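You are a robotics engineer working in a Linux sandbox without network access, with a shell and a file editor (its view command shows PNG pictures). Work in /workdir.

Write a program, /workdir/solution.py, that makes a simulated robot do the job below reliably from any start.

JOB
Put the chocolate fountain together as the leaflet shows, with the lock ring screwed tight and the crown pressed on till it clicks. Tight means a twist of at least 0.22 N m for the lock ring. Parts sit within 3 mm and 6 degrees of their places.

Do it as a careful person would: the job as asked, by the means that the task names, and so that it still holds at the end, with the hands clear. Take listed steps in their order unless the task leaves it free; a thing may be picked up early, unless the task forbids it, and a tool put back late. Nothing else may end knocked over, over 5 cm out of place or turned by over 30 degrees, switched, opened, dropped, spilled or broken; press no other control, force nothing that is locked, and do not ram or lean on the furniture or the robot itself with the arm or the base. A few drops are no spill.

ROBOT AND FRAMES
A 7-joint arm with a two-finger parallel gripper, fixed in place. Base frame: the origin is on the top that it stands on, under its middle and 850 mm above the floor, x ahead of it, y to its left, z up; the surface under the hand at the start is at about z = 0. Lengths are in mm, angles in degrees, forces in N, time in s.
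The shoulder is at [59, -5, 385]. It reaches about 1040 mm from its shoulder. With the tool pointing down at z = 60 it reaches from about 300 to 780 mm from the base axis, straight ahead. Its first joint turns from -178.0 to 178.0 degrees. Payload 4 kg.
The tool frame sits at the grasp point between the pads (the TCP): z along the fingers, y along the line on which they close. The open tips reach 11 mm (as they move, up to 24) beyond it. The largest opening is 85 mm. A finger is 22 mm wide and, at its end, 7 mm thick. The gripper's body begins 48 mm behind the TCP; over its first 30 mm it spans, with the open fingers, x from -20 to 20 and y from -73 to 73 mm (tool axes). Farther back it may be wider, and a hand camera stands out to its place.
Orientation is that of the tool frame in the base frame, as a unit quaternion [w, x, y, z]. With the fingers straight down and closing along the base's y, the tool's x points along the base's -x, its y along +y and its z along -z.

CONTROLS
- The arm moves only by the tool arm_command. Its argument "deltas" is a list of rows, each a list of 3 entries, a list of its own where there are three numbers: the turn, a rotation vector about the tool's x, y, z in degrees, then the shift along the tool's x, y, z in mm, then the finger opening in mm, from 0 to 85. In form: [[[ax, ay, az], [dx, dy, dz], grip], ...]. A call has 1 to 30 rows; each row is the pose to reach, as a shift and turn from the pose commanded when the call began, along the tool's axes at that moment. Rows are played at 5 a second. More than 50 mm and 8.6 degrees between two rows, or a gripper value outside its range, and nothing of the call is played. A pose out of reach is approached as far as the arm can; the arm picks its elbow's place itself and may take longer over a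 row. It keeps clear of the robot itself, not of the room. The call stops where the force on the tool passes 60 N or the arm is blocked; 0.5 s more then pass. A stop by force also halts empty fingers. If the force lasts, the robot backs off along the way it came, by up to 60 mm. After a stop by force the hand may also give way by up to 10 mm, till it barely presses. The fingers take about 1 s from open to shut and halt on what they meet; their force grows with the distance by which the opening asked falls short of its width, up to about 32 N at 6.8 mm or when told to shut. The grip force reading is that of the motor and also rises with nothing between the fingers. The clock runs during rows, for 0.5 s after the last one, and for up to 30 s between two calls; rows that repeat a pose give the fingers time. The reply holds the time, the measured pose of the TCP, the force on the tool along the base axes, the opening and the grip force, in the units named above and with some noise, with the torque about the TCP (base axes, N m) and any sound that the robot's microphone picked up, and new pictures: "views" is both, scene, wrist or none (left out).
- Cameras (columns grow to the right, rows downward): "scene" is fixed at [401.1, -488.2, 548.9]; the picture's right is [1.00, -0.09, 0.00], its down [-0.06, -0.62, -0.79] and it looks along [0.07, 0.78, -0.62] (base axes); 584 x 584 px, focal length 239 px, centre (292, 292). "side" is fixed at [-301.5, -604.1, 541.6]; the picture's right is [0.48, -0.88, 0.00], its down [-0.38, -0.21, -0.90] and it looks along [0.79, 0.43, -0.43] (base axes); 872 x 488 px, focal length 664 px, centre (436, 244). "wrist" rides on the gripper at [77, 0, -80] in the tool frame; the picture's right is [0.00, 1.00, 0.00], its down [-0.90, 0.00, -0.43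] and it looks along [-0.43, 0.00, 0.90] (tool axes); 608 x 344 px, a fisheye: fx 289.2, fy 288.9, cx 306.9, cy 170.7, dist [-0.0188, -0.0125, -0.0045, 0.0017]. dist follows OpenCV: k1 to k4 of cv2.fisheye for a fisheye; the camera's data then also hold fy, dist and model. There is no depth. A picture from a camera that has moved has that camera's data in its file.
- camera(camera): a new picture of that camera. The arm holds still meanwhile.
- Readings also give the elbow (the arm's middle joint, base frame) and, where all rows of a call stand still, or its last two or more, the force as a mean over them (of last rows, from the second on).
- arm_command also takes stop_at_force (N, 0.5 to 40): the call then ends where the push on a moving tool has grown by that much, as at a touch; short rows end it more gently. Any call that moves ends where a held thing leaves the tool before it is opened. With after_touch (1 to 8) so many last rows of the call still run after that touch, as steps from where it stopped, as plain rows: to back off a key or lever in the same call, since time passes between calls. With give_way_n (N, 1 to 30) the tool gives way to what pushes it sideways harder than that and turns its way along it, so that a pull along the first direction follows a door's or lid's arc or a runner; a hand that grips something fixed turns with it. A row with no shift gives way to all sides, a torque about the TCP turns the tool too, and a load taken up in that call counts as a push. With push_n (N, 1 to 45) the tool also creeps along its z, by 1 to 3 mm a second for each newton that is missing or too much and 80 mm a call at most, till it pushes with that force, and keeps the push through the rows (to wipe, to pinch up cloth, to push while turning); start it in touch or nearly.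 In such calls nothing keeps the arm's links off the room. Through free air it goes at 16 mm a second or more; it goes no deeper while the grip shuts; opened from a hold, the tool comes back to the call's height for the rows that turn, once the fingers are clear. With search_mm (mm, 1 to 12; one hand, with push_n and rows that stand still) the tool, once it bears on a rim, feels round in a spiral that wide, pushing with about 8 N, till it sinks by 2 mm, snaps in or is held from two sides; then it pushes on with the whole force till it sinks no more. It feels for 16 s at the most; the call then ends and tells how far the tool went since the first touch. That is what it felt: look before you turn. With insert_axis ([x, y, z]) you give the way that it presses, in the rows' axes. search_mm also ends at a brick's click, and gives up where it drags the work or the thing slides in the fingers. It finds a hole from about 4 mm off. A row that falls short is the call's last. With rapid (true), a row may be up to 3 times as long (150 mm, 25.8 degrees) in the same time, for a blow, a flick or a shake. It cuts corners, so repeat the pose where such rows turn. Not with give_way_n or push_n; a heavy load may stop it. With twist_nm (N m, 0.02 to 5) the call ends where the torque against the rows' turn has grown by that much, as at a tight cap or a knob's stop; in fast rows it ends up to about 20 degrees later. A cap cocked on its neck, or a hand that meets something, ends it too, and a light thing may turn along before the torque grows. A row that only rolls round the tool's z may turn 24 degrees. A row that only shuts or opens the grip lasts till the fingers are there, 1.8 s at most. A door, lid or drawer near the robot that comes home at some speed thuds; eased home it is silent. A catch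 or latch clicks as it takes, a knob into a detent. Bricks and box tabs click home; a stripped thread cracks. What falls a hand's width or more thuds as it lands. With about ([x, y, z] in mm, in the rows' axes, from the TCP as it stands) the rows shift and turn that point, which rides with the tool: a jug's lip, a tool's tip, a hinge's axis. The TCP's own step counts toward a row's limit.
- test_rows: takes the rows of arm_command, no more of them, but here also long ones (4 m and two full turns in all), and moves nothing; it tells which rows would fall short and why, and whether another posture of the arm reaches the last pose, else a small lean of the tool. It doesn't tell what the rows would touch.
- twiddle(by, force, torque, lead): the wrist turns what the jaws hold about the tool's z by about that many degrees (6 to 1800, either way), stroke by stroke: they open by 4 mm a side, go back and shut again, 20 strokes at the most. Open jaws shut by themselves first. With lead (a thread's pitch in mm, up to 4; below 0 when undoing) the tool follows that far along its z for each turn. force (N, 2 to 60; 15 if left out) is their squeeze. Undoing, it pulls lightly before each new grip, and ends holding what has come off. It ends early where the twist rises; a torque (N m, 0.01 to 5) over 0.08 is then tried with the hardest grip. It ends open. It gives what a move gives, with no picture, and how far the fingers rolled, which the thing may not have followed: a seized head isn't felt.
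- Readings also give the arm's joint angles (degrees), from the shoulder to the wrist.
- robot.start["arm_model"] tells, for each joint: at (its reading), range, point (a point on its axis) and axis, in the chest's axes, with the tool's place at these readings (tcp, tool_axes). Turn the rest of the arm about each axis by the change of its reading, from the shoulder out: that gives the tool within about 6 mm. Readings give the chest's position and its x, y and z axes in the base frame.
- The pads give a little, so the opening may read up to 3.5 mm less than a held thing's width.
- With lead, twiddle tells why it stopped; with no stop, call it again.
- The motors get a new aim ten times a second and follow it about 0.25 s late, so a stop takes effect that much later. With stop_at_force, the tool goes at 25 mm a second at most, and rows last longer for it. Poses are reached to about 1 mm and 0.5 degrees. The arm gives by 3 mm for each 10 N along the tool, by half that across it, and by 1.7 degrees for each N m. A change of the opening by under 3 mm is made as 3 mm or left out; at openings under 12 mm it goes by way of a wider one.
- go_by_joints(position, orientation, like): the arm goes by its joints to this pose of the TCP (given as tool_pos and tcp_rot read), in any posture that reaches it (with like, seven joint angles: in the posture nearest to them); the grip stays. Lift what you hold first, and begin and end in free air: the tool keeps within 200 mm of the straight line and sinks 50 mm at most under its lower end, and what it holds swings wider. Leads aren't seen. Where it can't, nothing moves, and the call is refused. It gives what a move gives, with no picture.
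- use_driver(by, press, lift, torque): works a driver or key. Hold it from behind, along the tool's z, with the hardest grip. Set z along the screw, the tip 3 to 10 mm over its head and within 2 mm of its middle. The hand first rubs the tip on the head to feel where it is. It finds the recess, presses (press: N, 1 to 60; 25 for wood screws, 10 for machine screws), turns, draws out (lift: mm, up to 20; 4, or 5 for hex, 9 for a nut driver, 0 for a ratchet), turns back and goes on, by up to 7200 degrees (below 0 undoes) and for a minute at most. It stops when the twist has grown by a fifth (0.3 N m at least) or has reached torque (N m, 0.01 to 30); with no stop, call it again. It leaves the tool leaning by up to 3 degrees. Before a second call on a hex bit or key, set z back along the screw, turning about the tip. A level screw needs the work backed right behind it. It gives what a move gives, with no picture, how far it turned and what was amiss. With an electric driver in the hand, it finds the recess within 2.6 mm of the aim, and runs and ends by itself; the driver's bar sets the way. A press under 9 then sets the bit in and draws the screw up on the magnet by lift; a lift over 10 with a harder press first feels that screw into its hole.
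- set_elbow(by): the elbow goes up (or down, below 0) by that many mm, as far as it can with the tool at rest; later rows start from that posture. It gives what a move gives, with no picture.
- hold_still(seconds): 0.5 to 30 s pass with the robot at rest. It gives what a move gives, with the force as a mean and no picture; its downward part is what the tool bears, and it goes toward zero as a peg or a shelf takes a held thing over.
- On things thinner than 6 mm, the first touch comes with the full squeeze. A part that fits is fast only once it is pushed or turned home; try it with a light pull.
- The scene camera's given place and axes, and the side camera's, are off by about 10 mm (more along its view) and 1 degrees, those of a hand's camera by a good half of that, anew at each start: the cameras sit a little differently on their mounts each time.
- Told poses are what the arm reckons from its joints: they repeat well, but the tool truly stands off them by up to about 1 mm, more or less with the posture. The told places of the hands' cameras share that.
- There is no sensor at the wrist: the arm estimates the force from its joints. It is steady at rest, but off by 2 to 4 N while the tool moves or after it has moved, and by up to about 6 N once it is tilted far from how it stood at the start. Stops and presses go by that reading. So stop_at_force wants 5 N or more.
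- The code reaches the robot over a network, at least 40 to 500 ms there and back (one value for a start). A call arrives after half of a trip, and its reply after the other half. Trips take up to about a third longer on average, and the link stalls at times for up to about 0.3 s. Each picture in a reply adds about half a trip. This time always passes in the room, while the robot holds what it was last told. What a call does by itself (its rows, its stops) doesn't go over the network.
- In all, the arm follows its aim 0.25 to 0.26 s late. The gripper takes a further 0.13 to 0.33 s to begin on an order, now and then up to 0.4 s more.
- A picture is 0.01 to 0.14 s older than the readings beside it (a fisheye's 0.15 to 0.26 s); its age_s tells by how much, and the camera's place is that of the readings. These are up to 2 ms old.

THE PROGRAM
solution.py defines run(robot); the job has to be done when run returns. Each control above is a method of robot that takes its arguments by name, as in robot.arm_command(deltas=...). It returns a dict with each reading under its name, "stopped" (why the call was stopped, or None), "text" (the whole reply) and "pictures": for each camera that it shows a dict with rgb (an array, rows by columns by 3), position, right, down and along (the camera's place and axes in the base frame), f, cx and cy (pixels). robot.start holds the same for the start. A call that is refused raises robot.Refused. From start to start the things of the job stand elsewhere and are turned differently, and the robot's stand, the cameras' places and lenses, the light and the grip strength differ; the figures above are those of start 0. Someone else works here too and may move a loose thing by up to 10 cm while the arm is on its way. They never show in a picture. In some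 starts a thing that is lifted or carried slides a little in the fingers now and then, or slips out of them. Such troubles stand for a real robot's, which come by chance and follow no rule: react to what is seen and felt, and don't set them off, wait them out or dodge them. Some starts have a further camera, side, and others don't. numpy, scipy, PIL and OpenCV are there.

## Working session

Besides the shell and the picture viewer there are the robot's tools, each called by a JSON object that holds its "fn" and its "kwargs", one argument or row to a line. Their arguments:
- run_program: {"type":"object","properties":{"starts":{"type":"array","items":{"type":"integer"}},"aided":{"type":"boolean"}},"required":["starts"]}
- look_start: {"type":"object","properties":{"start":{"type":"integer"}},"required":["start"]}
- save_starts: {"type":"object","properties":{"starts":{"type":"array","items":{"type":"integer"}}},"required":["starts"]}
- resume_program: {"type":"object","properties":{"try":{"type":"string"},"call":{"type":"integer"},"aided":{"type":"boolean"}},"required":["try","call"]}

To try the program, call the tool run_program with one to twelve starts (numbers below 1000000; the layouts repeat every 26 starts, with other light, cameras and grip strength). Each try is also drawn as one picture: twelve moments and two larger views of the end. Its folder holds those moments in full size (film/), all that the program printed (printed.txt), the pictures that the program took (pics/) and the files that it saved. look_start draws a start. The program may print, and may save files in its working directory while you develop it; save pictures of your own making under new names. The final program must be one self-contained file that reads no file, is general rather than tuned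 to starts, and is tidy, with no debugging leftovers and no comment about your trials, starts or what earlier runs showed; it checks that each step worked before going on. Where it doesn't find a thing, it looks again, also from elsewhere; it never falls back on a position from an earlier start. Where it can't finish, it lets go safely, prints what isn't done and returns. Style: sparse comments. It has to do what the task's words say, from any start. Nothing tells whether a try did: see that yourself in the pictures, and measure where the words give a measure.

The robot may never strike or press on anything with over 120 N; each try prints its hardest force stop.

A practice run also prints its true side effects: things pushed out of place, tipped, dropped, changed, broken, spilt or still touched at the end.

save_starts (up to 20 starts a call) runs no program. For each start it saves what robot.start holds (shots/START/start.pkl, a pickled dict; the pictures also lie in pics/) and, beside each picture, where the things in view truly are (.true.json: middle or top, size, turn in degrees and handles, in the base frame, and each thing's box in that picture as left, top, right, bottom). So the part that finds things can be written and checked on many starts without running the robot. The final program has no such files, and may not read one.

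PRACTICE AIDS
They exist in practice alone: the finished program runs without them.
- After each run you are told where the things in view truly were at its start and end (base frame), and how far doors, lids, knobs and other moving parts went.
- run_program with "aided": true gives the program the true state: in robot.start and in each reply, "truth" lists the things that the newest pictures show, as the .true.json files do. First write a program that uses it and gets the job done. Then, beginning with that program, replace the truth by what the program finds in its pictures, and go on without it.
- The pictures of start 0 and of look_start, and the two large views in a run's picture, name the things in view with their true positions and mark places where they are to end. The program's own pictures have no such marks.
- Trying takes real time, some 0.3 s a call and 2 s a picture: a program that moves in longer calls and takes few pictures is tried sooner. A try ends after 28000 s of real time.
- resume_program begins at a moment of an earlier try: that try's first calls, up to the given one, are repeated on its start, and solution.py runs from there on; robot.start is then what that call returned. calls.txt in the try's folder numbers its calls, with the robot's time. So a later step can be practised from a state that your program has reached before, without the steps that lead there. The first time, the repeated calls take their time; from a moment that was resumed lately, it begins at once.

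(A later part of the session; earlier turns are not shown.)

```bash
cd /workdir/dev; wc -l *.py; cat build.sh; cat p0_head.py p1_shapes.py p2_view.py
```

```text
  101 base0.py
  102 dbg.py
   33 drop.py
   16 drop_collect.py
   11 ed.py
   16 ex1.py
   22 ex10.py
   19 ex12.py
   26 ex2.py
   14 ex3.py
   30 ex4.py
   14 ex5.py
   25 ex6.py
   25 ex7.py
    7 ex8.py
   11 ex9.py
  114 lib.py
    6 mont.py
   63 p0_head.py
  108 p1_shapes.py
   87 p2_view.py
  105 p3_fit.py
  103 p4_find.py
   88 p5_calib.py
  192 p6_room.py
   75 p7_arm.py
  421 p8_job.py
   61 vis0.py
 1895 total
#!/bin/bash
cd /workdir
if [ "$1" = final ]; then cat dev/p[0-9]_*.py > solution.py; else cat dev/p[0-9]_*.py dev/dbg.py $1 > solution.py; fi
python3 -c "import ast;ast.parse(open('/workdir/solution.py').read())"; wc -l solution.py
"""Builds the chocolate fountain: basin, lock ring, auger, column, three tiers, crown.

All parts are solids of revolution. They are found and measured with the hand camera,
by their edges; lengths are in mm and angles in degrees.
"""
import math
from collections import namedtuple
from functools import cached_property
from itertools import product

import cv2
import numpy as np
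from scipy.optimize import least_squares
from scipy.spatial.transform import Rotation

UP = np.array([0.0, 0.0, 1.0])
CAMERA_AT = np.array([77.0, 0.0, -80.0])
CAMERA_TILT = 25.5


class Trouble(Exception):
    """A step did not work; it may be tried again."""


def unit(v):
    v = np.asarray(v, float)
    return v / np.linalg.norm(v, axis=-1, keepdims=True)


def turn(vector):
    return cv2.Rodrigues(np.radians(np.asarray(vector, float)))[0]


def turn_of(matrix):
    return Rotation.from_matrix(matrix).as_rotvec(degrees=True)


def level(angle):
    return np.array([math.cos(math.radians(angle)), math.sin(math.radians(angle)), 0.0])


def upright(axis):
    """The shortest turn that takes the vertical to this axis."""
    return turn(level(math.degrees(math.atan2(axis[1], axis[0])) + 90) * lean_of(axis))


def lean_of(axis):
    return math.degrees(math.atan2(math.hypot(*axis[:2]), axis[2]))


def hand_frame(heading, lean=0.0, roll=0.0):
    """Fingers down and leaning toward the heading, on which side the camera is."""
    return turn(UP * heading) @ turn([0, -lean, 0]) @ np.diag([1.0, -1.0, -1.0]) @ turn([roll, 0, 0])


def tip_length(gap):
    """How far the finger tips reach beyond the TCP at this opening."""
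    return 24.2 - 55.0 * (1 - math.sqrt(1 - ((gap / 2 - 5) / 57) ** 2))


def pose_of(reading):
    w, x, y, z = reading["tcp_rot"]
    return np.array(reading["tool_pos"], float), Rotation.from_quat([x, y, z, w]).as_matrix()


# ---------------------------------------------------------------- parts

class Shape:
    """A section as (radius, height) corners, with the rims and walls whose outlines show as edges.

    The part is searched for by its `marks`, with its foot at the heights `stands_at`; fallen, it leans by `lies_at`.
    """
    CELL = 0.25

    def __init__(self, name, section, rims, walls=(), marks=None, stands_at=(1,), lies_at=()):
        self.name, self.section, self.rims, self.walls = name, np.array(section, float), rims, walls
        self.marks, self.stands_at, self.lies_at = marks or rims, stands_at, lies_at
        self.radius, self.height = self.section.max(0)
        self.tall = self.height > 100
        cells = np.zeros((int(self.height / self.CELL) + 3, int(self.radius / self.CELL) + 3), np.uint8)
        cv2.fillPoly(cells, [np.round(self.section / self.CELL + [0, 1]).astype(np.int32)], 1)
        self.cells = cv2.erode(cells, np.ones((5, 5), np.uint8))

    def holds(self, radius, height):
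        rows, columns = self.cells.shape
        return self.cells[np.clip(height / self.CELL + 1.5, 0, rows - 1).astype(int),
                          np.clip(radius / self.CELL + 0.5, 0, columns - 1).astype(int)] > 0


def tier_shape(name, skirt, collar, bore, shoulder, top):
    dome = [(collar + (skirt - collar) * s, shoulder - (shoulder - 1.5) * s ** 2.4) for s in (1, 0.8, 0.6, 0.3, 0)]
    section = [(skirt, 0), *dome, (collar, top), (bore, top), (bore, top - 14), (skirt - 8, 0)]
    rims = [(skirt, 0.4), (collar, top), (bore, top), (bore + 0.2, top - 13.8), (collar, shoulder), (skirt - 2.8, 0)]
    return Shape(name, section, rims, [(collar, shoulder, collar, top)], rims[:4], lies_at=(180,))


BASE = Shape("base", [(0, 0), (73, 0), (68.4, 60), (66.3, 67), (63, 70), (20.8, 70), (20.8, 90), (20, 95),
                      (17.5, 95), (17.5, 78), (0, 78)],
             [(63, 70.4), (20.8, 70.4), (20.1, 94.6), (17.5, 94.8)],
             [(72.7, 0, 68.2, 60), (20.8, 70, 20.8, 92)], stands_at=(0,))
BASIN = Shape("basin", [(21.3, 0), (80, 0), (86.5, 6), (91, 36), (88, 36), (83.5, 7), (78, 3), (21.3, 3)],
              [(91, 36), (88.1, 36), (21.4, 3)], stands_at=(0,))
RING = Shape("lock ring", [(21.3, 0), (29, 0), (29, 14), (21.3, 14)],
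             [(29, 14), (21.3, 14), (29.3, 0.8), (21.3, 0.8)], [(29.6, 0, 29.6, 14)], [(29, 14), (21.3, 14)])
AUGER = Shape("auger", [(0, 0), (12, 0), (12, 122), (5.2, 122), (5.2, 140), (0, 140)],
              [(5.2, 140), (11.7, 0.5)], [(11.7, 0, 11.7, 20), (12.4, 22, 12.4, 120), (5.3, 123, 5.3, 140)],
              [(5.2, 140), (5.2, 140), (12, 120), (12, 82), (12, 0)], stands_at=(0, 8), lies_at=(90,))
COLUMN = Shape("column", [(13, 0), (16, 0), (16, 17), (25, 17), (25, 49.5), (22, 49.5), (22, 82.5), (19, 82.5),
                          (19, 113), (16, 113), (16, 144), (13, 144)],
               [(15.85, 144), (12.8, 144), (12.8, 0), (25, 17), (25, 49.5), (21.8, 82.6), (18.7, 113)],
               [(16, 0, 16, 17), (25, 17, 25, 49), (22, 50, 22, 82), (19, 83, 19, 113), (16, 113, 16, 144)],
               [(15.85, 144), (12.8, 144), (12.8, 144), (25, 17), (22, 82)], stands_at=(0, 8), lies_at=(95,))
LARGE = tier_shape("large tier", 62, 25.85, 22.2, 21.2, 32)
MEDIUM = tier_shape("medium tier", 50, 22.8, 19.2, 18.1, 29)
SMALL = tier_shape("small tier", 38, 19.85, 16.2, 16.5, 27)
CROWN = Shape("crown", [(17, 0), (20, 0), (20, 12), (24, 20), (20.8, 20), (13.4, 12.6), (17, 11)],
              [(24, 20), (20.8, 20), (13.4, 12.6), (20.3, 0), (17, 0)], [(20.2, 0, 20.2, 12), (20.2, 12, 24, 20)],
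              [(24, 20), (20.8, 20), (13.4, 12.6)], lies_at=(80, 180))


class Solid:
    """A part where it stands."""

    def __init__(self, shape, foot, axis=UP):
        self.shape, self.foot, self.axis = shape, np.array(foot, float), unit(axis)
        self.axes = upright(self.axis)

    def at(self, height):
        return self.foot + self.axis * height

    def world(self, points):
        return points @ self.axes.T + self.foot

    def local(self, points):
        return (points - self.foot) @ self.axes

    def moved(self, shift, tilt=(0, 0)):
        """Shifted, and tilted about its top."""
        axis = turn(self.axes @ [*tilt, 0]) @ self.axis
        return Solid(self.shape, self.at(self.shape.height) + shift - axis * self.shape.height, axis)

    @cached_property
    def skin(self):
        """Points on the corners of its section, all round."""
        return self.world(np.array([level(angle) * r + UP * z for angle in range(0, 360, 20) for r, z in self.shape.section]))

    def hides(self, points, eye):
        start, way = self.local(points), unit(eye - points) @ self.axes
        size = math.hypot(self.shape.radius, self.shape.height / 2)
        nearest = ((UP * self.shape.height / 2 - start) * way).sum(1)
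        steps = np.maximum(nearest - size, 1.2)[:, None] + np.arange(0, 2 * size, 1.2)
        x, y, z = (start[:, k, None] + way[:, k, None] * steps for k in range(3))
        return self.shape.holds(np.hypot(x, y), z).any(1)

    def outline(self, eye, spacing):
        """Points on the rims and wall outlines, in the part's axes, and the directions of these lines."""
        eye = self.local(eye)
        points, ways = [], []
        for radius, height in self.shape.rims:
            angle = np.linspace(0, 2 * np.pi, max(16, min(120, int(2 * np.pi * radius / spacing))), endpoint=False)
            points.append(np.column_stack([radius * np.cos(angle), radius * np.sin(angle), 0 * angle + height]))
            ways.append(np.column_stack([-np.sin(angle), np.cos(angle), 0 * angle]))
        for r0, z0, r1, z1 in self.shape.walls:
            slope = (r1 - r0) / (z1 - z0)
            facing = (r0 + slope * (eye[2] - z0)) / max(np.hypot(*eye[:2]), 1e-6)
            for side in (-1, 1) if abs(facing) < 0.8 else ():
                out = level(math.degrees(math.atan2(eye[1], eye[0]) + side * math.acos(facing)))
                rise = np.arange(1.5, z1 - z0 - 1, spacing)[:, None]
                points.append(out * (r0 + slope * rise) + UP * (z0 + rise))
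                ways.append(np.tile(out * slope + UP, (len(rise), 1)))
        return np.vstack(points), np.vstack(ways)


# ---------------------------------------------------------------- pictures

def corners(xs, ys, zs):
    return np.array([[x, y, z] for x in xs for y in ys for z in zs], float)


def finger_blocks(gap):
    """Convex pieces of both fingers, as points in the tool frame."""
    g, tip = gap / 2, tip_length(gap)
    pad = corners((-11, 11), (g, g + 7.5), (tip - 38, tip))
    back = np.vstack([corners((-11, 11), (g + 3, g + 9), (tip - 16,)),
                      corners((-14, 14), (g + 1, g + 21), (tip - 42, tip - 52))])
    link = np.vstack([corners((-20, 20), (g + 3, g + 21), (tip - 39, tip - 50)),
                      corners((-20, 20), (8, 0.35 * g + 58), (-78,)),
                      corners((-20, 20), (0.6 * g + 48,), (tip - 54,))])
    return [piece * [1, side, 1] for piece in (pad, back, link) for side in (1, -1)]


class View:
    """A picture of the hand camera; `error` is the shift and turn of that camera on its mount."""

    def __init__(self, reading, error):
        picture = reading["pictures"]["wrist"]
        self.rgb = picture["rgb"]
        self.colour = cv2.GaussianBlur(self.rgb.astype(np.float32), (0, 0), 0.7)
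        self.shade = np.log(self.colour.mean(-1) + 30)
        self.focal = np.array([picture["f"], picture["fy"]])
        self.centre = np.array([picture["cx"], picture["cy"]])
        self.dist = picture["dist"]
        u, _, vt = np.linalg.svd(np.array([picture["right"], picture["down"], picture["along"]]).T)
        self.told = np.array(picture["position"], float), u @ vt
        self.tool = pose_of(reading)
        self.gap = reading["finger_gap"]
        self.mount(error)
        self.free = self.uncovered()

    def mount(self, error):
        place, axes = self.told
        self.place, self.axes = place + axes @ error[:3], axes @ turn(error[3:])

    def stretch(self, angle):
        square, k = angle * angle, self.dist
        return 1 + square * (k[0] + square * (k[1] + square * (k[2] + square * k[3])))

    def project(self, points):
        local = (points - self.place) @ self.axes
        off = np.hypot(local[..., 0], local[..., 1]) + 1e-9
        angle = np.minimum(np.arctan2(off, local[..., 2]), 1.5)
        return local[..., :2] * (angle * self.stretch(angle) / off)[..., None] * self.focal + self.centre

    def rays(self, pixels):
        flat = (pixels - self.centre) / self.focal
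        size = np.linalg.norm(flat, axis=-1, keepdims=True) + 1e-9
        angle = size
        for _ in range(5):
            angle = size / self.stretch(angle)
        return np.concatenate([flat * np.sin(angle) / size, np.cos(angle)], -1) @ self.axes.T

    def uncovered(self):
        free = np.zeros(self.rgb.shape[:2], np.uint8)
        cv2.circle(free, tuple(int(v) for v in self.centre), int(0.99 * self.focal[0]), 1, -1)
        free[[0, -1]] = 0
        place, axes = self.tool
        for block in finger_blocks(self.gap):
            between = np.concatenate([block[:, None] * s + block[None] * (1 - s) for s in (0.25, 0.5)])
            pixels = self.project(between.reshape(-1, 3) @ axes.T + place)
            cv2.fillConvexPoly(free, cv2.convexHull(np.round(pixels).astype(np.int32)), 0)
        return cv2.erode(free, np.ones((5, 5), np.uint8))

    def sample(self, image, pixels, method=cv2.INTER_LINEAR):
        grid = pixels.reshape(-1, pixels.shape[-2], 2).astype(np.float32)
        values = cv2.remap(image, grid[..., 0], grid[..., 1], method)
        return values.reshape(pixels.shape[:-1] + image.shape[2:])

    def shows(self, pixels):
        return self.sample(self.free, pixels, cv2.INTER_NEAREST) > 0

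    @cached_property
    def features(self):
        grey = cv2.cvtColor(self.rgb, cv2.COLOR_RGB2GRAY)
        finder = cv2.SIFT_create(1500, contrastThreshold=0.02, enable_precise_upscale=True)
        spots, looks = finder.detectAndCompute(grey, cv2.erode(self.free, np.ones((7, 7), np.uint8)))
        if not spots:
            return np.zeros((0, 2)), np.zeros((0, 128))
        return np.array([spot.pt for spot in spots]), unit(np.sqrt(looks + 1e-6))
```

```bash
cd /workdir/dev; cat p3_fit.py p4_find.py
```

```text
# ---------------------------------------------------------------- fitting outlines to edges

def seen_outline(view, solid, others):
    """The outline's points that the camera can see, in the part's axes, and the normals to it in the picture."""
    spacing = 3.0 * np.linalg.norm(solid.at(solid.shape.height) - view.place) / view.focal[0]
    points, ways = solid.outline(view.place, spacing)
    pixels = view.project(solid.world(points))
    along = view.project(solid.world(points + 0.1 * ways)) - pixels
    keep = view.shows(pixels)
    for body in (solid, *others):
        keep[keep] = ~body.hides(solid.world(points[keep]), view.place)
    keep = np.flatnonzero(keep)
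    keep = keep[np.unique(pixels[keep] // 2.2, axis=0, return_index=True)[1]]
    return points[keep], unit(along[keep, ::-1] * [1, -1])


def edges_across(view, pixels, normals, reach):
    """Offsets of the edges along each normal and their strengths, from 0 to 1."""
    offsets = np.arange(-reach - 1, reach + 1.1, 0.5)
    line = pixels[:, None] + offsets[:, None] * normals[:, None]
    aside = (normals[:, ::-1] * [1.3, -1.3])[:, None]
    colour = sum(view.sample(view.colour, line + k * aside) for k in (-1, 0, 1)) / 3
    slope = np.linalg.norm(colour[:, 2:] - colour[:, :-2], axis=-1)
    before, here, after = slope[:, :-2], slope[:, 1:-1], slope[:, 2:]
    peak = (here > before) & (here >= after) & view.shows(line[:, 2:-2])
    faint = 3.0 + 0.06 * colour[:, 2:-2].mean(-1)
    shift = 0.25 * (after - before) / np.maximum(2 * here - before - after, 1e-6)
    return offsets[2:-2] + peak * shift, peak * here ** 2 / (here ** 2 + faint ** 2)


def closeness(offsets, strengths, expected, width):
    return strengths * np.exp(-0.5 * ((offsets - expected[:, None]) / width) ** 2)


def best_shift(offsets, strengths, slopes, span):
    """The values of the first two unknowns, within the span, that bring most of the outline onto edges."""
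    reach = np.abs(offsets).max()
    grid = np.arange(-reach, reach + 0.5, 0.5)
    table = np.stack([closeness(offsets, strengths, np.full(len(offsets), at), 1.0).max(1) for at in grid], 1)
    steps = np.linspace(-span, span, 2 * int(reach) + 1)
    shifts = np.array([(x, y) for x in steps for y in steps if math.hypot(x, y) <= span])
    columns = np.clip(np.round((shifts @ slopes[:, :2].T + reach) * 2), 0, len(grid) - 1).astype(int)
    return shifts[table[np.arange(len(table)), columns].sum(1).argmax()]


def align(arrange, spread, others=(), span=0.0):
    """Finds the unknowns for which the (view, solid) pairs of arrange(unknowns) lie on edges.

    Returns them with the share of the outline that has found an edge, and the outline's length in points.
    """
    spread = np.array(spread, float)
    guess = np.zeros(len(spread))
    support, count = 0.0, 0
    for widths in ((2.0, 1.4, 1.0), (1.4, 1.0, 0.8), (0.8, 0.7, 0.6)):
        pairs = arrange(guess)
        outlines = [seen_outline(view, solid, [*others, *(s for v, s in pairs if v is view and s is not solid)])
                    for view, solid in pairs]
        normals = np.vstack([normal for _, normal in outlines])
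        count = len(normals)
        if count < 15:
            return guess, 0.0, count

        def drawn(unknowns):
            return [view.project(solid.world(points)) for (view, solid), (points, _) in zip(arrange(unknowns), outlines)]

        nudged = [np.vstack(drawn(guess + nudge)) for nudge in np.eye(len(guess)) * 0.05]
        pixels = drawn(guess)
        slopes = np.stack([((moved - np.vstack(pixels)) * normals).sum(1) / 0.05 for moved in nudged], 1)
        reach = max(5, math.ceil(span * np.hypot(*slopes[:, :2].T).max()) + 2)
        found = [edges_across(view, at, normal, reach)
                 for (view, _), at, (_, normal) in zip(pairs, pixels, outlines) if len(at)]
        offsets, strengths = (np.vstack(part) for part in zip(*found))
        step = np.zeros(len(guess))
        if span:
            step[:2], span = best_shift(offsets, strengths, slopes, span), 0.0
        for width in np.repeat(widths, 3):
            near = closeness(offsets, strengths, slopes @ step, width)
            best = np.arange(count), near.argmax(1)
            weighted = slopes.T * near[best] * 0.3
            step = np.linalg.solve(weighted @ slopes + np.diag(spread ** -2), weighted @ offsets[best] - guess / spread ** 2)
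        support = closeness(offsets, strengths, slopes @ step, 0.9).max(1).mean()
        guess = guess + step
    return guess, support, count


Fit = namedtuple("Fit", "solid support count")


def fit(views, solid, span=4.0, rise=1.0, tilt=0.001, others=()):
    """Fits a part to the views; it may lie `span` aside, about `rise` higher or lower and `tilt` askew."""
    def arrange(values):
        return [(view, solid.moved(values[:3], values[3:])) for view in views]

    values, support, count = align(arrange, [span, span, rise, tilt, tilt], others, span)
    return Fit(solid.moved(values[:3], values[3:]), support, count)


def fit_together(view, solids, span, others=()):
    """The shift that brings parts which stand on one another onto their edges, with support and count."""
    def arrange(shift):
        return [(view, solid.moved(shift)) for solid in solids]

    return align(arrange, [span, span, 1.0], others, span)


# ---------------------------------------------------------------- finding parts

class Finder:
    """Looks over a stretch of the table for level circles that the views agree on."""
    CELL = 1.5

    def __init__(self, views, low, high):
        self.views, self.fields = views, {}
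        self.low = np.array(low, float)
        self.size = (np.ceil((high - self.low) / self.CELL / 8) * 8).astype(int)

    def field(self, height):
        """Edge directions on a level plane, as complex numbers at twice their angle, averaged over the views."""
        if height not in self.fields:
            xs, ys = (self.low[k] + (np.arange(self.size[k] // 8) * 8 + 3.5) * self.CELL for k in (0, 1))
            plane = np.stack(np.broadcast_arrays(xs[None], ys[:, None], float(height)), -1)
            total, weights = 0.0, 0.6
            for view in self.views:
                pixels = cv2.resize(view.project(plane).astype(np.float32), tuple(self.size))
                weight = cv2.resize(((plane - view.place) ** 2).sum(-1).astype(np.float32), tuple(self.size))
                weight = np.minimum(2.5e5 / weight, 1.5) ** 2 * view.shows(pixels)
                flat = view.sample(view.shade, pixels)
                slope = cv2.Scharr(flat, -1, 1, 0) + 1j * cv2.Scharr(flat, -1, 0, 1)
                total = total + weight * slope ** 2 / (np.abs(slope) ** 2 + 0.6)
                weights = weights + weight
            self.fields[height] = total / weights
        return self.fields[height]

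    def circles(self, radius, height):
        span = int(radius / self.CELL) + 3
        spoke = np.arange(-span, span + 1)[None] + 1j * np.arange(-span, span + 1)[:, None]
        band = np.exp(-((np.abs(spoke) - radius / self.CELL) / 0.8) ** 2)
        ring = (band / band.sum() * np.exp(2j * np.angle(spoke))).astype(np.complex64)
        field = self.field(2 * round(height / 2))
        return cv2.filter2D(field.real, -1, ring.real) + cv2.filter2D(field.imag, -1, ring.imag)

    def peaks(self, score, part, count):
        rows, columns = np.nonzero(score == cv2.dilate(score, np.ones((13, 13))))
        best = np.argsort(-score[rows, columns])[:count]
        return [(score[row, column], part.moved([*(self.low + np.array([column, row]) * self.CELL), 0]))
                for row, column in zip(rows[best], columns[best])]

    def guesses(self, shape, count):
        found = []
        for foot in shape.stands_at:
            score = np.mean([self.circles(r, foot + z) for r, z in shape.marks], 0)
            found += self.peaks(score, Solid(shape, UP * foot), count)
        return sorted(found, key=lambda guess: -guess[0])

    def matches(self, part):
        """The best places on the level for a part that lies like this one, by its outline from above."""
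        eye = part.foot + UP * 2000
        points, ways = part.outline(eye, 5)
        points, ways = part.world(points), ways @ part.axes.T
        seen = ~part.hides(points, eye) & (np.abs(ways[:, 2]) < 0.8)
        score = 0.0
        for (x, y, z), way in zip(points[seen], ways[seen]):
            field = np.roll(self.field(4 * round(z / 4)), (-round(y / self.CELL), -round(x / self.CELL)), (0, 1))
            score = score - (field * np.complex64(np.exp(-2j * math.atan2(way[1], way[0])))).real
        return self.peaks(score / max(seen.sum(), 40), part, 3)


def resting(shape, lean, heading, floor):
    """The part leaning toward the heading, with its middle over the origin and its lowest point on the floor."""
    axis = turn(level(heading + 90) * lean) @ UP
    part = Solid(shape, -axis * shape.height / 2, axis)
    return part.moved(UP * (floor - part.skin[:, 2].min()))


def facing(views, part):
    """The views that hold the part's top, nearest first."""
    top = part.world(corners((-8, 8), (-8, 8), (part.shape.height,)))
    return sorted((view for view in views if view.shows(view.project(top)).any()),
                  key=lambda view: np.linalg.norm(view.place - part.foot))


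def confirm(views, guess):
    """Fits a guess to the two views that show it best."""
    def worth(view):
        found = fit([view], guess, 4)
        return -found.support * min(1, found.count / 25)

    best = sorted(facing(views, guess)[:4], key=worth)[:2]
    return fit(best, guess, 4) if best else Fit(guess, 0.0, 0)


def identify(views, shapes, known, low=(-120, -480), high=(1100, 480)):
    """Those of the shapes that the views show clearly, away from the known parts."""
    def free(part):
        return all(np.linalg.norm((part.foot - other.foot)[:2]) > part.shape.radius + other.shape.radius - 10
                   for other in (*known, *parts.values()))

    finder, parts, rated = Finder(views, low, high), {}, []
    for shape in shapes:
        for score, guess in [option for option in finder.guesses(shape, 20) if option[0] > 0.2 and free(option[1])][:8]:
            found = confirm(views, guess)
            rated.append((score + found.support, found.solid))
    for rating, part in sorted(rated, key=lambda option: -option[0]):
        if rating > 0.76 and part.shape not in parts and free(part):
            parts[part.shape] = part
    return parts
```

```bash
cd /workdir/dev; cat p5_calib.py p6_room.py p7_arm.py
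```

```text
# ---------------------------------------------------------------- the camera on its mount

def match(a, b, slack):
    """Pixels in two views that look alike and lie on rays which meet within `slack` pixels."""
    (pixels_a, looks_a), (pixels_b, looks_b) = a.features, b.features
    if min(len(pixels_a), len(pixels_b)) < 8:
        return np.zeros((0, 2)), np.zeros((0, 2))
    unlike = np.sqrt(np.maximum(2 - 2 * looks_a @ looks_b.T, 0))
    rays_a, rays_b, line = a.rays(pixels_a), b.rays(pixels_b), unit(b.place - a.place)
    apart = np.abs(unit(np.cross(line, rays_a)) @ rays_b.T) * a.focal[0]
    unlike[(apart > slack) | ((rays_a @ line)[:, None] < rays_b @ line)] = 0.75
    best = unlike.argmin(1)
    first, second = np.partition(unlike, 1, axis=1)[:, :2].T
    good = (first < 0.75 * second) & (unlike.argmin(0)[best] == np.arange(len(best)))
    return pixels_a[good], pixels_b[best[good]]


def pairs_of(views, slack):
    near = [(a, b) for i, a in enumerate(views) for b in views[:i] if 25 < np.linalg.norm(a.place - b.place) < 480]
    return [pair for pair in ((a, b, *match(a, b, slack)) for a, b in near) if len(pair[2]) >= 5]


def ray_misses(a, b, pixels_a, pixels_b):
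    rays_a, rays_b, line = a.rays(pixels_a), b.rays(pixels_b), unit(b.place - a.place)
    spread = np.sqrt(2 - (rays_a @ line) ** 2 - (rays_b @ line) ** 2)
    return np.cross(rays_a, rays_b) @ line / spread * a.focal[0]


def calibrate_on_texture(views):
    """The sideways shift and the turn of the camera on its mount that make the views agree."""
    spread = np.array([4, 4, 0.01, 1, 1, 1])
    values = np.zeros(6)
    for slack, scale in ((14, 1.5), (4, 0.5)):
        pairs = pairs_of(views, slack)

        def misses(guess):
            for view in views:
                view.mount(guess * spread)
            return np.concatenate([ray_misses(*pair) for pair in pairs] + [0.2 * guess])

        values = least_squares(misses, values, loss="cauchy", f_scale=scale).x
        misses(values)
    return values * spread


def calibrate_on_parts(views, parts, error):
    """Betters that shift and turn with parts of known shape that stand on the table."""
    def mount(guess):
        for view in views:
            view.mount(guess)

    mount(error)
    groups = [(part, [view for view in facing(views, part)[:7] if fit([view], part, 12, 0.01).support > 0.42])
              for part in parts]
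    groups = [(part, seen) for part, seen in groups if len(seen) > 1]

    def at_depth(depth):
        mount(error + [0, 0, depth, 0, 0, 0])
        fits = [fit(seen, part, 8, 0.01) for part, seen in groups]
        return sum(found.support for found in fits), depth, [found.solid for found in fits]

    _, depth, solids = max(map(at_depth, (0, -4, 4, -8, 8, -13, 13)), key=lambda option: option[0])
    error = error + [0, 0, depth, 0, 0, 0]

    def arrange(values):
        mount(error + values[:6])
        return [(view, solid.moved(shift))
                for solid, (_, seen), shift in zip(solids, groups, values[6:].reshape(-1, 3)) for view in seen]

    spread = [3, 3, 3, 0.3, 0.3, 0.3] + [s for solid in solids for s in (3, 3, 0.7 if solid.foot[2] > 0.5 else 0.2)]
    error = error + (align(arrange, spread)[0][:6] if groups else 0)
    mount(error)
    return error


def standing_points(views):
    """Points above the table that several views agree on."""
    points = [np.zeros((0, 3))]
    for a, b, pixels_a, pixels_b in pairs_of(views, 2):
        rays_a, rays_b, line = a.rays(pixels_a), b.rays(pixels_b), b.place - a.place
        cosine = (rays_a * rays_b).sum(1)
        depth = (rays_a @ line - cosine * (rays_b @ line)) / np.maximum(1 - cosine ** 2, 1e-6)
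        points.append((a.place + rays_a * depth[:, None])[(cosine < 0.985) & (depth > 100)])
    points = np.vstack(points)
    points = points[(points[:, 2] > 12) & (points[:, 2] < 340)]
    return points[(np.linalg.norm(points[:, None] - points, axis=-1) < 30).sum(1) >= 4]


# ---------------------------------------------------------------- reach and clearance

SHOULDER = np.array([60.0, 0.0, 384.8])
UPPER_ARM, FOREARM, HAND = 420.8, 314.3, 309.5
LEAFLET_WIDTH = 425
BACKWARD = -7.5  # an upper arm that leans back farther meets the robot's own stand
JOINT_LOW = np.array([-170, -122, -170, 12, -172, -115, -172])
JOINT_HIGH = np.array([170, 122, 170, 143, 172, 115, 172])
HAND_BALLS = np.array([(0, 0, -112, 45), (0, 0, -150, 48), (0, 0, -200, 48), (0, 0, -255, 50), (0, 0, -309, 55),
                       (80, 15, -92, 26), (80, -15, -92, 26), (60, 30, -145, 24), (60, -30, -145, 24),
                       (-47, 0, -95, 26)], float)


def swivel(about_z, about_y):
    return turn([0, 0, about_z]) @ turn([0, about_y, 0])


def forward(joints):
    """The tool's place and axes, and the elbow."""
    upper = swivel(joints[0], joints[1])
    fore = upper @ swivel(-joints[2], joints[3])
    axes = fore @ swivel(-joints[4], joints[5]) @ turn([0, 0, 180 - joints[6]])
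    elbow = SHOULDER + upper[:, 2] * UPPER_ARM
    return elbow + fore[:, 2] * FOREARM + axes[:, 2] * HAND, axes, elbow


def solve(place, axes, swing, bend):
    """Joint angles for a pose, with this swing of the elbow and this sign of the wrist's bend; None out of reach."""
    wrist = place - axes[:, 2] * HAND - SHOULDER
    cosine = (wrist @ wrist - UPPER_ARM ** 2 - FOREARM ** 2) / (2 * UPPER_ARM * FOREARM)
    if abs(cosine) > 1:
        return None
    fold = math.degrees(math.acos(cosine))
    lower = swivel(-swing, fold)
    x, y, z = UP * UPPER_ARM + lower[:, 2] * FOREARM
    out = wrist[:2] @ wrist[:2] - y * y
    if out < 0:
        return None
    first = math.degrees(math.atan2(wrist[1], wrist[0]) - math.atan2(y, out ** 0.5))
    second = math.degrees(math.atan2(out ** 0.5, wrist[2]) - math.atan2(x, z))
    rest = (swivel(first, second) @ lower).T @ axes
    last = np.degrees([-math.atan2(bend * rest[1, 2], bend * rest[0, 2]), bend * math.acos(np.clip(rest[2, 2], -1, 1)),
                       -math.atan2(-bend * rest[2, 1], bend * rest[2, 0])])
    return (np.array([first, second, swing, fold, *last]) + 180) % 360 - 180


def play(joints):
    """How far the joints are from their limits."""
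    return -1.0 if joints is None else min((joints - JOINT_LOW).min(), (JOINT_HIGH - joints).min())


def body_of(gap, held=None):
    """Balls, as rows of centre and radius in the tool frame, that stand for the hand and what it holds."""
    points = [(block[:, None] + block).reshape(-1, 3) / 2 for block in finger_blocks(gap)]
    points = np.unique(np.vstack(points + ([held.skin] if held else [])).round(), axis=0)
    return np.vstack([np.column_stack([points, np.zeros(len(points))]), HAND_BALLS])


def block(*faces):
    """A convex obstacle, from faces given as (outward normal, point)."""
    normals = unit([normal for normal, _ in faces])
    return normals, (normals * [point for _, point in faces]).sum(1)


def box(low, high):
    return block(*[(-way, low) for way in np.eye(3)], *[(way, high) for way in np.eye(3)])


def leaflet_blocks(points):
    """The leaflet, a printed sheet that leans back, and the wall with its shelf behind it."""
    pick = np.random.default_rng(0)
    sheet = points[:0]
    for _ in range(300 if len(points) > 20 else 0):
        a, b, c = points[pick.choice(len(points), 3, replace=False)]
        normal = unit(np.cross(b - a, c - a) + 1e-9)
        on_it = points[np.abs((points - a) @ normal) < 5]
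        if 0.2 < abs(normal[2]) < 0.8 and len(on_it) > len(sheet):
            sheet = on_it
    if len(sheet) < 20:
        return None
    middle = sheet.mean(0)
    normal = np.linalg.svd(sheet - middle, full_matrices=False)[2][2]
    normal *= np.sign(normal[2])
    across = unit(np.cross(UP, normal))
    rising = np.cross(normal, across)
    along = (sheet - middle) @ across
    seen = max((along[(along >= first) & (along < first + LEAFLET_WIDTH - 25)] for first in along), key=len)
    unseen = min(45, LEAFLET_WIDTH - np.ptp(seen))
    ends = [middle + across * (seen.min() - unseen), middle + across * (seen.max() + unseen)]
    tops = [end + rising * (270 - end[2]) / rising[2] for end in ends]
    back = np.array([0, -np.sign(normal[1]), 0])
    wall = max(tops, key=lambda top: top @ back) + back * 10
    return [block((normal, middle), (-across, ends[0]), (across, ends[1]), (UP, tops[0])),
            block((-back, wall), (UP, UP * 320))]


class Room:
    """What the hand has to keep clear of. Until it has been seen, that is all below the hand's starting level."""

    def __init__(self, start):
        self.parts = {}
        self.blocks = [block((UP, UP * 320))]
        cameras = [picture["position"] for name, picture in start["pictures"].items() if name != "wrist"]
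        self.fixed = [box(np.subtract(place, 20), np.add(place, 20)) for place in cameras]
        self.fixed += [box((-110, -125, 0), (120, 205, 100)), box((-110, 130, 0), (-50, 190, 900))]
        self.posts = [(*SHOULDER[:2], 55, 440)]

    def furnish(self, points):
        for part in self.parts.values():
            points = points[np.linalg.norm((points - part.foot)[:, :2], axis=1) > part.shape.radius + 10]
        self.blocks = leaflet_blocks(points) or [box(point - 25, point + 25) for point in points[::3]]
        # The auger's holder is at one end of the parts; tall things of other use stand beyond it.
        holder = self.parts[AUGER].foot
        outward = np.array([np.sign(holder[0] - self.parts[BASE].foot[0]), 0, 0])
        self.blocks.append(block((-outward, holder + outward * 58), (UP, UP * 145)))
        self.posts.append((*holder[:2], 110, 30))

    def clearance(self, joints, body, skip=()):
        if joints[1] < BACKWARD:
            return -1.0
        place, axes, elbow = forward(joints)
        wrist = place - axes[:, 2] * HAND
        centres = np.vstack([body[:, :3] @ axes.T + place, np.linspace(wrist, elbow, 5)])
        radii = np.concatenate([body[:, 3], np.full(5, 52)])
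        posts = np.array(self.posts + [(*part.at(z)[:2], r, part.at(z)[2] + r * math.hypot(*part.axis[:2]))
                                       for part in self.parts.values() if part.shape not in skip
                                       for r, z in part.shape.section])
        aside = np.linalg.norm(centres[:, None, :2] - posts[:, :2], axis=-1) - posts[:, 2]
        above = centres[:, 2:] - posts[:, 3]
        gaps = [(np.hypot(aside.clip(0), above.clip(0)) + np.maximum(aside, above).clip(None, 0)).min(1)]
        gaps += [(centres @ normals.T - offsets).max(1) for normals, offsets in self.blocks + self.fixed]
        gaps.append(centres[:, 2] + 20 * (radii == 0))
        return (np.min(gaps, 0) - radii).min()

    def posture(self, place, axes, rises, body, skip=(), near=None):
        """The best joint angles for a pose, and what they cost, if the hand can also go up from it by `rises`."""
        best = math.inf, None
        for swing in (0, 20, -20, 40, -40, 65, -65):
            for bend in (1, -1):
                joints = solve(place, axes, swing, bend)
                if play(joints) < 0:
                    continue
                way = [joints] + [solve(place + UP * rise, axes, swing, bend) for rise in rises]
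                ease = min(map(play, way))
                if ease >= 0 and np.ptp(way, axis=0).max() < 70:
                    stretched = max(0, 22 - min(abs(q[5]) for q in way))
                    cost = max(0, 20 - ease) ** 2 / 10 + stretched ** 2 / 5 + abs(swing) / 8 + (bend < 0) * 3
                    cost += (joints[4] ** 2 + joints[6] ** 2) / 5000
                    cost += 0 if near is None else np.abs(joints - near).max() / 15
                    best = min(best, (cost, way), key=lambda option: option[0])
            if best[0] < abs(swing) / 8:
                break
        if best[1] is None:
            return best
        cost, way = best
        room = min(self.clearance(way[0], body, skip), self.clearance(way[-1], body, skip) - 12)
        return (cost + max(0, 25 - room) ** 2 / 8, way[0]) if room > 2 else (math.inf, None)

    def route(self, start, goal, body, skip=(), lowest=0.0, highest=480.0, arches=(0, 12, 25, 40)):
        """Joint angles along the lowest clear way that goes up, across and down."""
        ends = [(joints, *forward(joints)[:2]) for joints in (start, goal)]
        heights = np.arange(max(lowest, min(place[2] for _, place, _ in ends)), highest, 20)
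        lifts = [[straight(joints, place + UP * max(0, height - place[2]), axes) for joints, place, axes in ends]
                 for height in heights]
        for margin, arch in product((20, 8), (None, *arches)):
            for rise, fall in lifts:
                if arch is None:
                    way = straight(rise[-1], *forward(fall[-1])[:2], fall[-1][2])
                    if np.abs(way[-1] - fall[-1]).max() > 1:
                        continue
                else:
                    way = np.linspace(rise[-1], fall[-1], 9 + int(np.abs(fall[-1] - rise[-1]).max() / 4))
                    way[:, 1] -= arch * np.sin(np.linspace(0, np.pi, len(way)))
                if all(self.clearance(joints, body, skip) > margin for joints in way):
                    return [rise, way, fall[::-1]]
        return None


def straight(joints, to_place, to_axes, swing=None):
    """Joint angles along a straight move from this posture, as far as the arm can follow it."""
    place, axes, _ = forward(joints)
    shift, spin, sway = to_place - place, turn_of(to_axes @ axes.T), 0 if swing is None else swing - joints[2]
    count = 1 + int(max(np.linalg.norm(shift) / 20, np.linalg.norm(spin) / 5, abs(sway) / 5))
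    way = [joints]
    for share in np.arange(1, count + 1) / count:
        step = solve(place + shift * share, turn(spin * share) @ axes, joints[2] + sway * share, np.sign(joints[5]))
        if step is None or play(step) < min(0, play(joints)) - 0.1 or np.abs(step - way[-1]).max() > 22:
            break
        way.append(step)
    return np.array(way)


# ---------------------------------------------------------------- the arm

class Arm:
    """`place` and `axes` are the tool's pose as read; `aim` is the commanded pose, from which rows count."""

    def __init__(self, robot):
        self.robot, self.grip = robot, 85.0
        self.note(robot.start)

    def note(self, reading, aim=None, trust=0.35):
        self.reading, self.gap = reading, reading["finger_gap"]
        self.place, self.axes = pose_of(reading)
        place, axes = aim or (self.place, self.axes)
        shift, spin = self.place - place, turn_of(axes.T @ self.axes)
        if reading.get("stopped") or np.linalg.norm(shift) > 1.5 or np.linalg.norm(spin) > 0.7:
            trust = 1.0
        self.aim = place + shift * trust, axes @ turn(spin * trust)
        return reading

    @property
    def joints(self):
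        told = np.array(self.reading["joint angles"])
        options = [solve(self.place, self.axes, told[2], bend) for bend in (1, -1)]
        return min((q for q in options if q is not None), key=lambda q: np.abs(q - told).max(), default=told)

    def stay(self, rows=2, **options):
        return self.note(self.robot.arm_command(deltas=[[[0, 0, 0], [0, 0, 0], self.grip]] * rows, **options), self.aim, 0)

        if abs(opening - self.grip) > 0.5:
            self.grip = float(np.clip(opening, 0, 85))
            self.stay(1)

    def move(self, place, axes=None, step=25.0, spin_step=6.0, **options):
        """Goes straight to a pose; False if it was stopped."""
        axes = self.aim[1] if axes is None else axes
        while True:
            start, facing = self.aim
            shift, spin = facing.T @ (place - start), turn_of(facing.T @ axes)
            count = 1 + int(max(np.linalg.norm(shift) / step, np.linalg.norm(spin) / spin_step))
            shares = np.arange(1, min(count, 30) + 1) / count
            rows = [[(spin * share).tolist(), (shift * share).tolist(), self.grip] for share in shares]
            end = start + facing @ shift * shares[-1], facing @ turn(spin * shares[-1])
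            if self.note(self.robot.arm_command(deltas=rows, **options), end)["stopped"]:
                return False
            if count <= 30 or np.linalg.norm(self.place - end[0]) > 6:
                return np.linalg.norm(place - self.place) < 6

    def shift(self, by, **options):
        return self.move(self.aim[0] + by, **options)

    def hop(self, joints):
        place, axes, _ = forward(joints)
        x, y, z, w = Rotation.from_matrix(axes).as_quat().tolist()
        try:
            reading = self.robot.go_by_joints(position=place.tolist(), orientation=[w, x, y, z], like=joints.tolist())
            stopped = self.note(reading, (place, axes))["stopped"]
        except self.robot.Refused:
            stopped = not self.move(place, axes)
        if stopped:
            raise Trouble("the arm was stopped on its way")

    def follow(self, way):
        """Follows joint angles in as few hops as keep close to them."""
        while len(way) > 1:
            tips = np.array([forward(joints)[0] for joints in way])
            last = next(k for k in range(len(way) - 1, 0, -1) if k == 1 or (
                np.abs(way[k] - way[0]).max() < 60
                and np.linalg.norm([forward(q)[0] for q in np.linspace(way[0], way[k], k + 1)] - tips[:k + 1],
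                                   axis=1).max() < 7))
            if np.abs(way[last] - way[0]).max() > 0.3:
                self.hop(way[last])
            way = way[last:]
```

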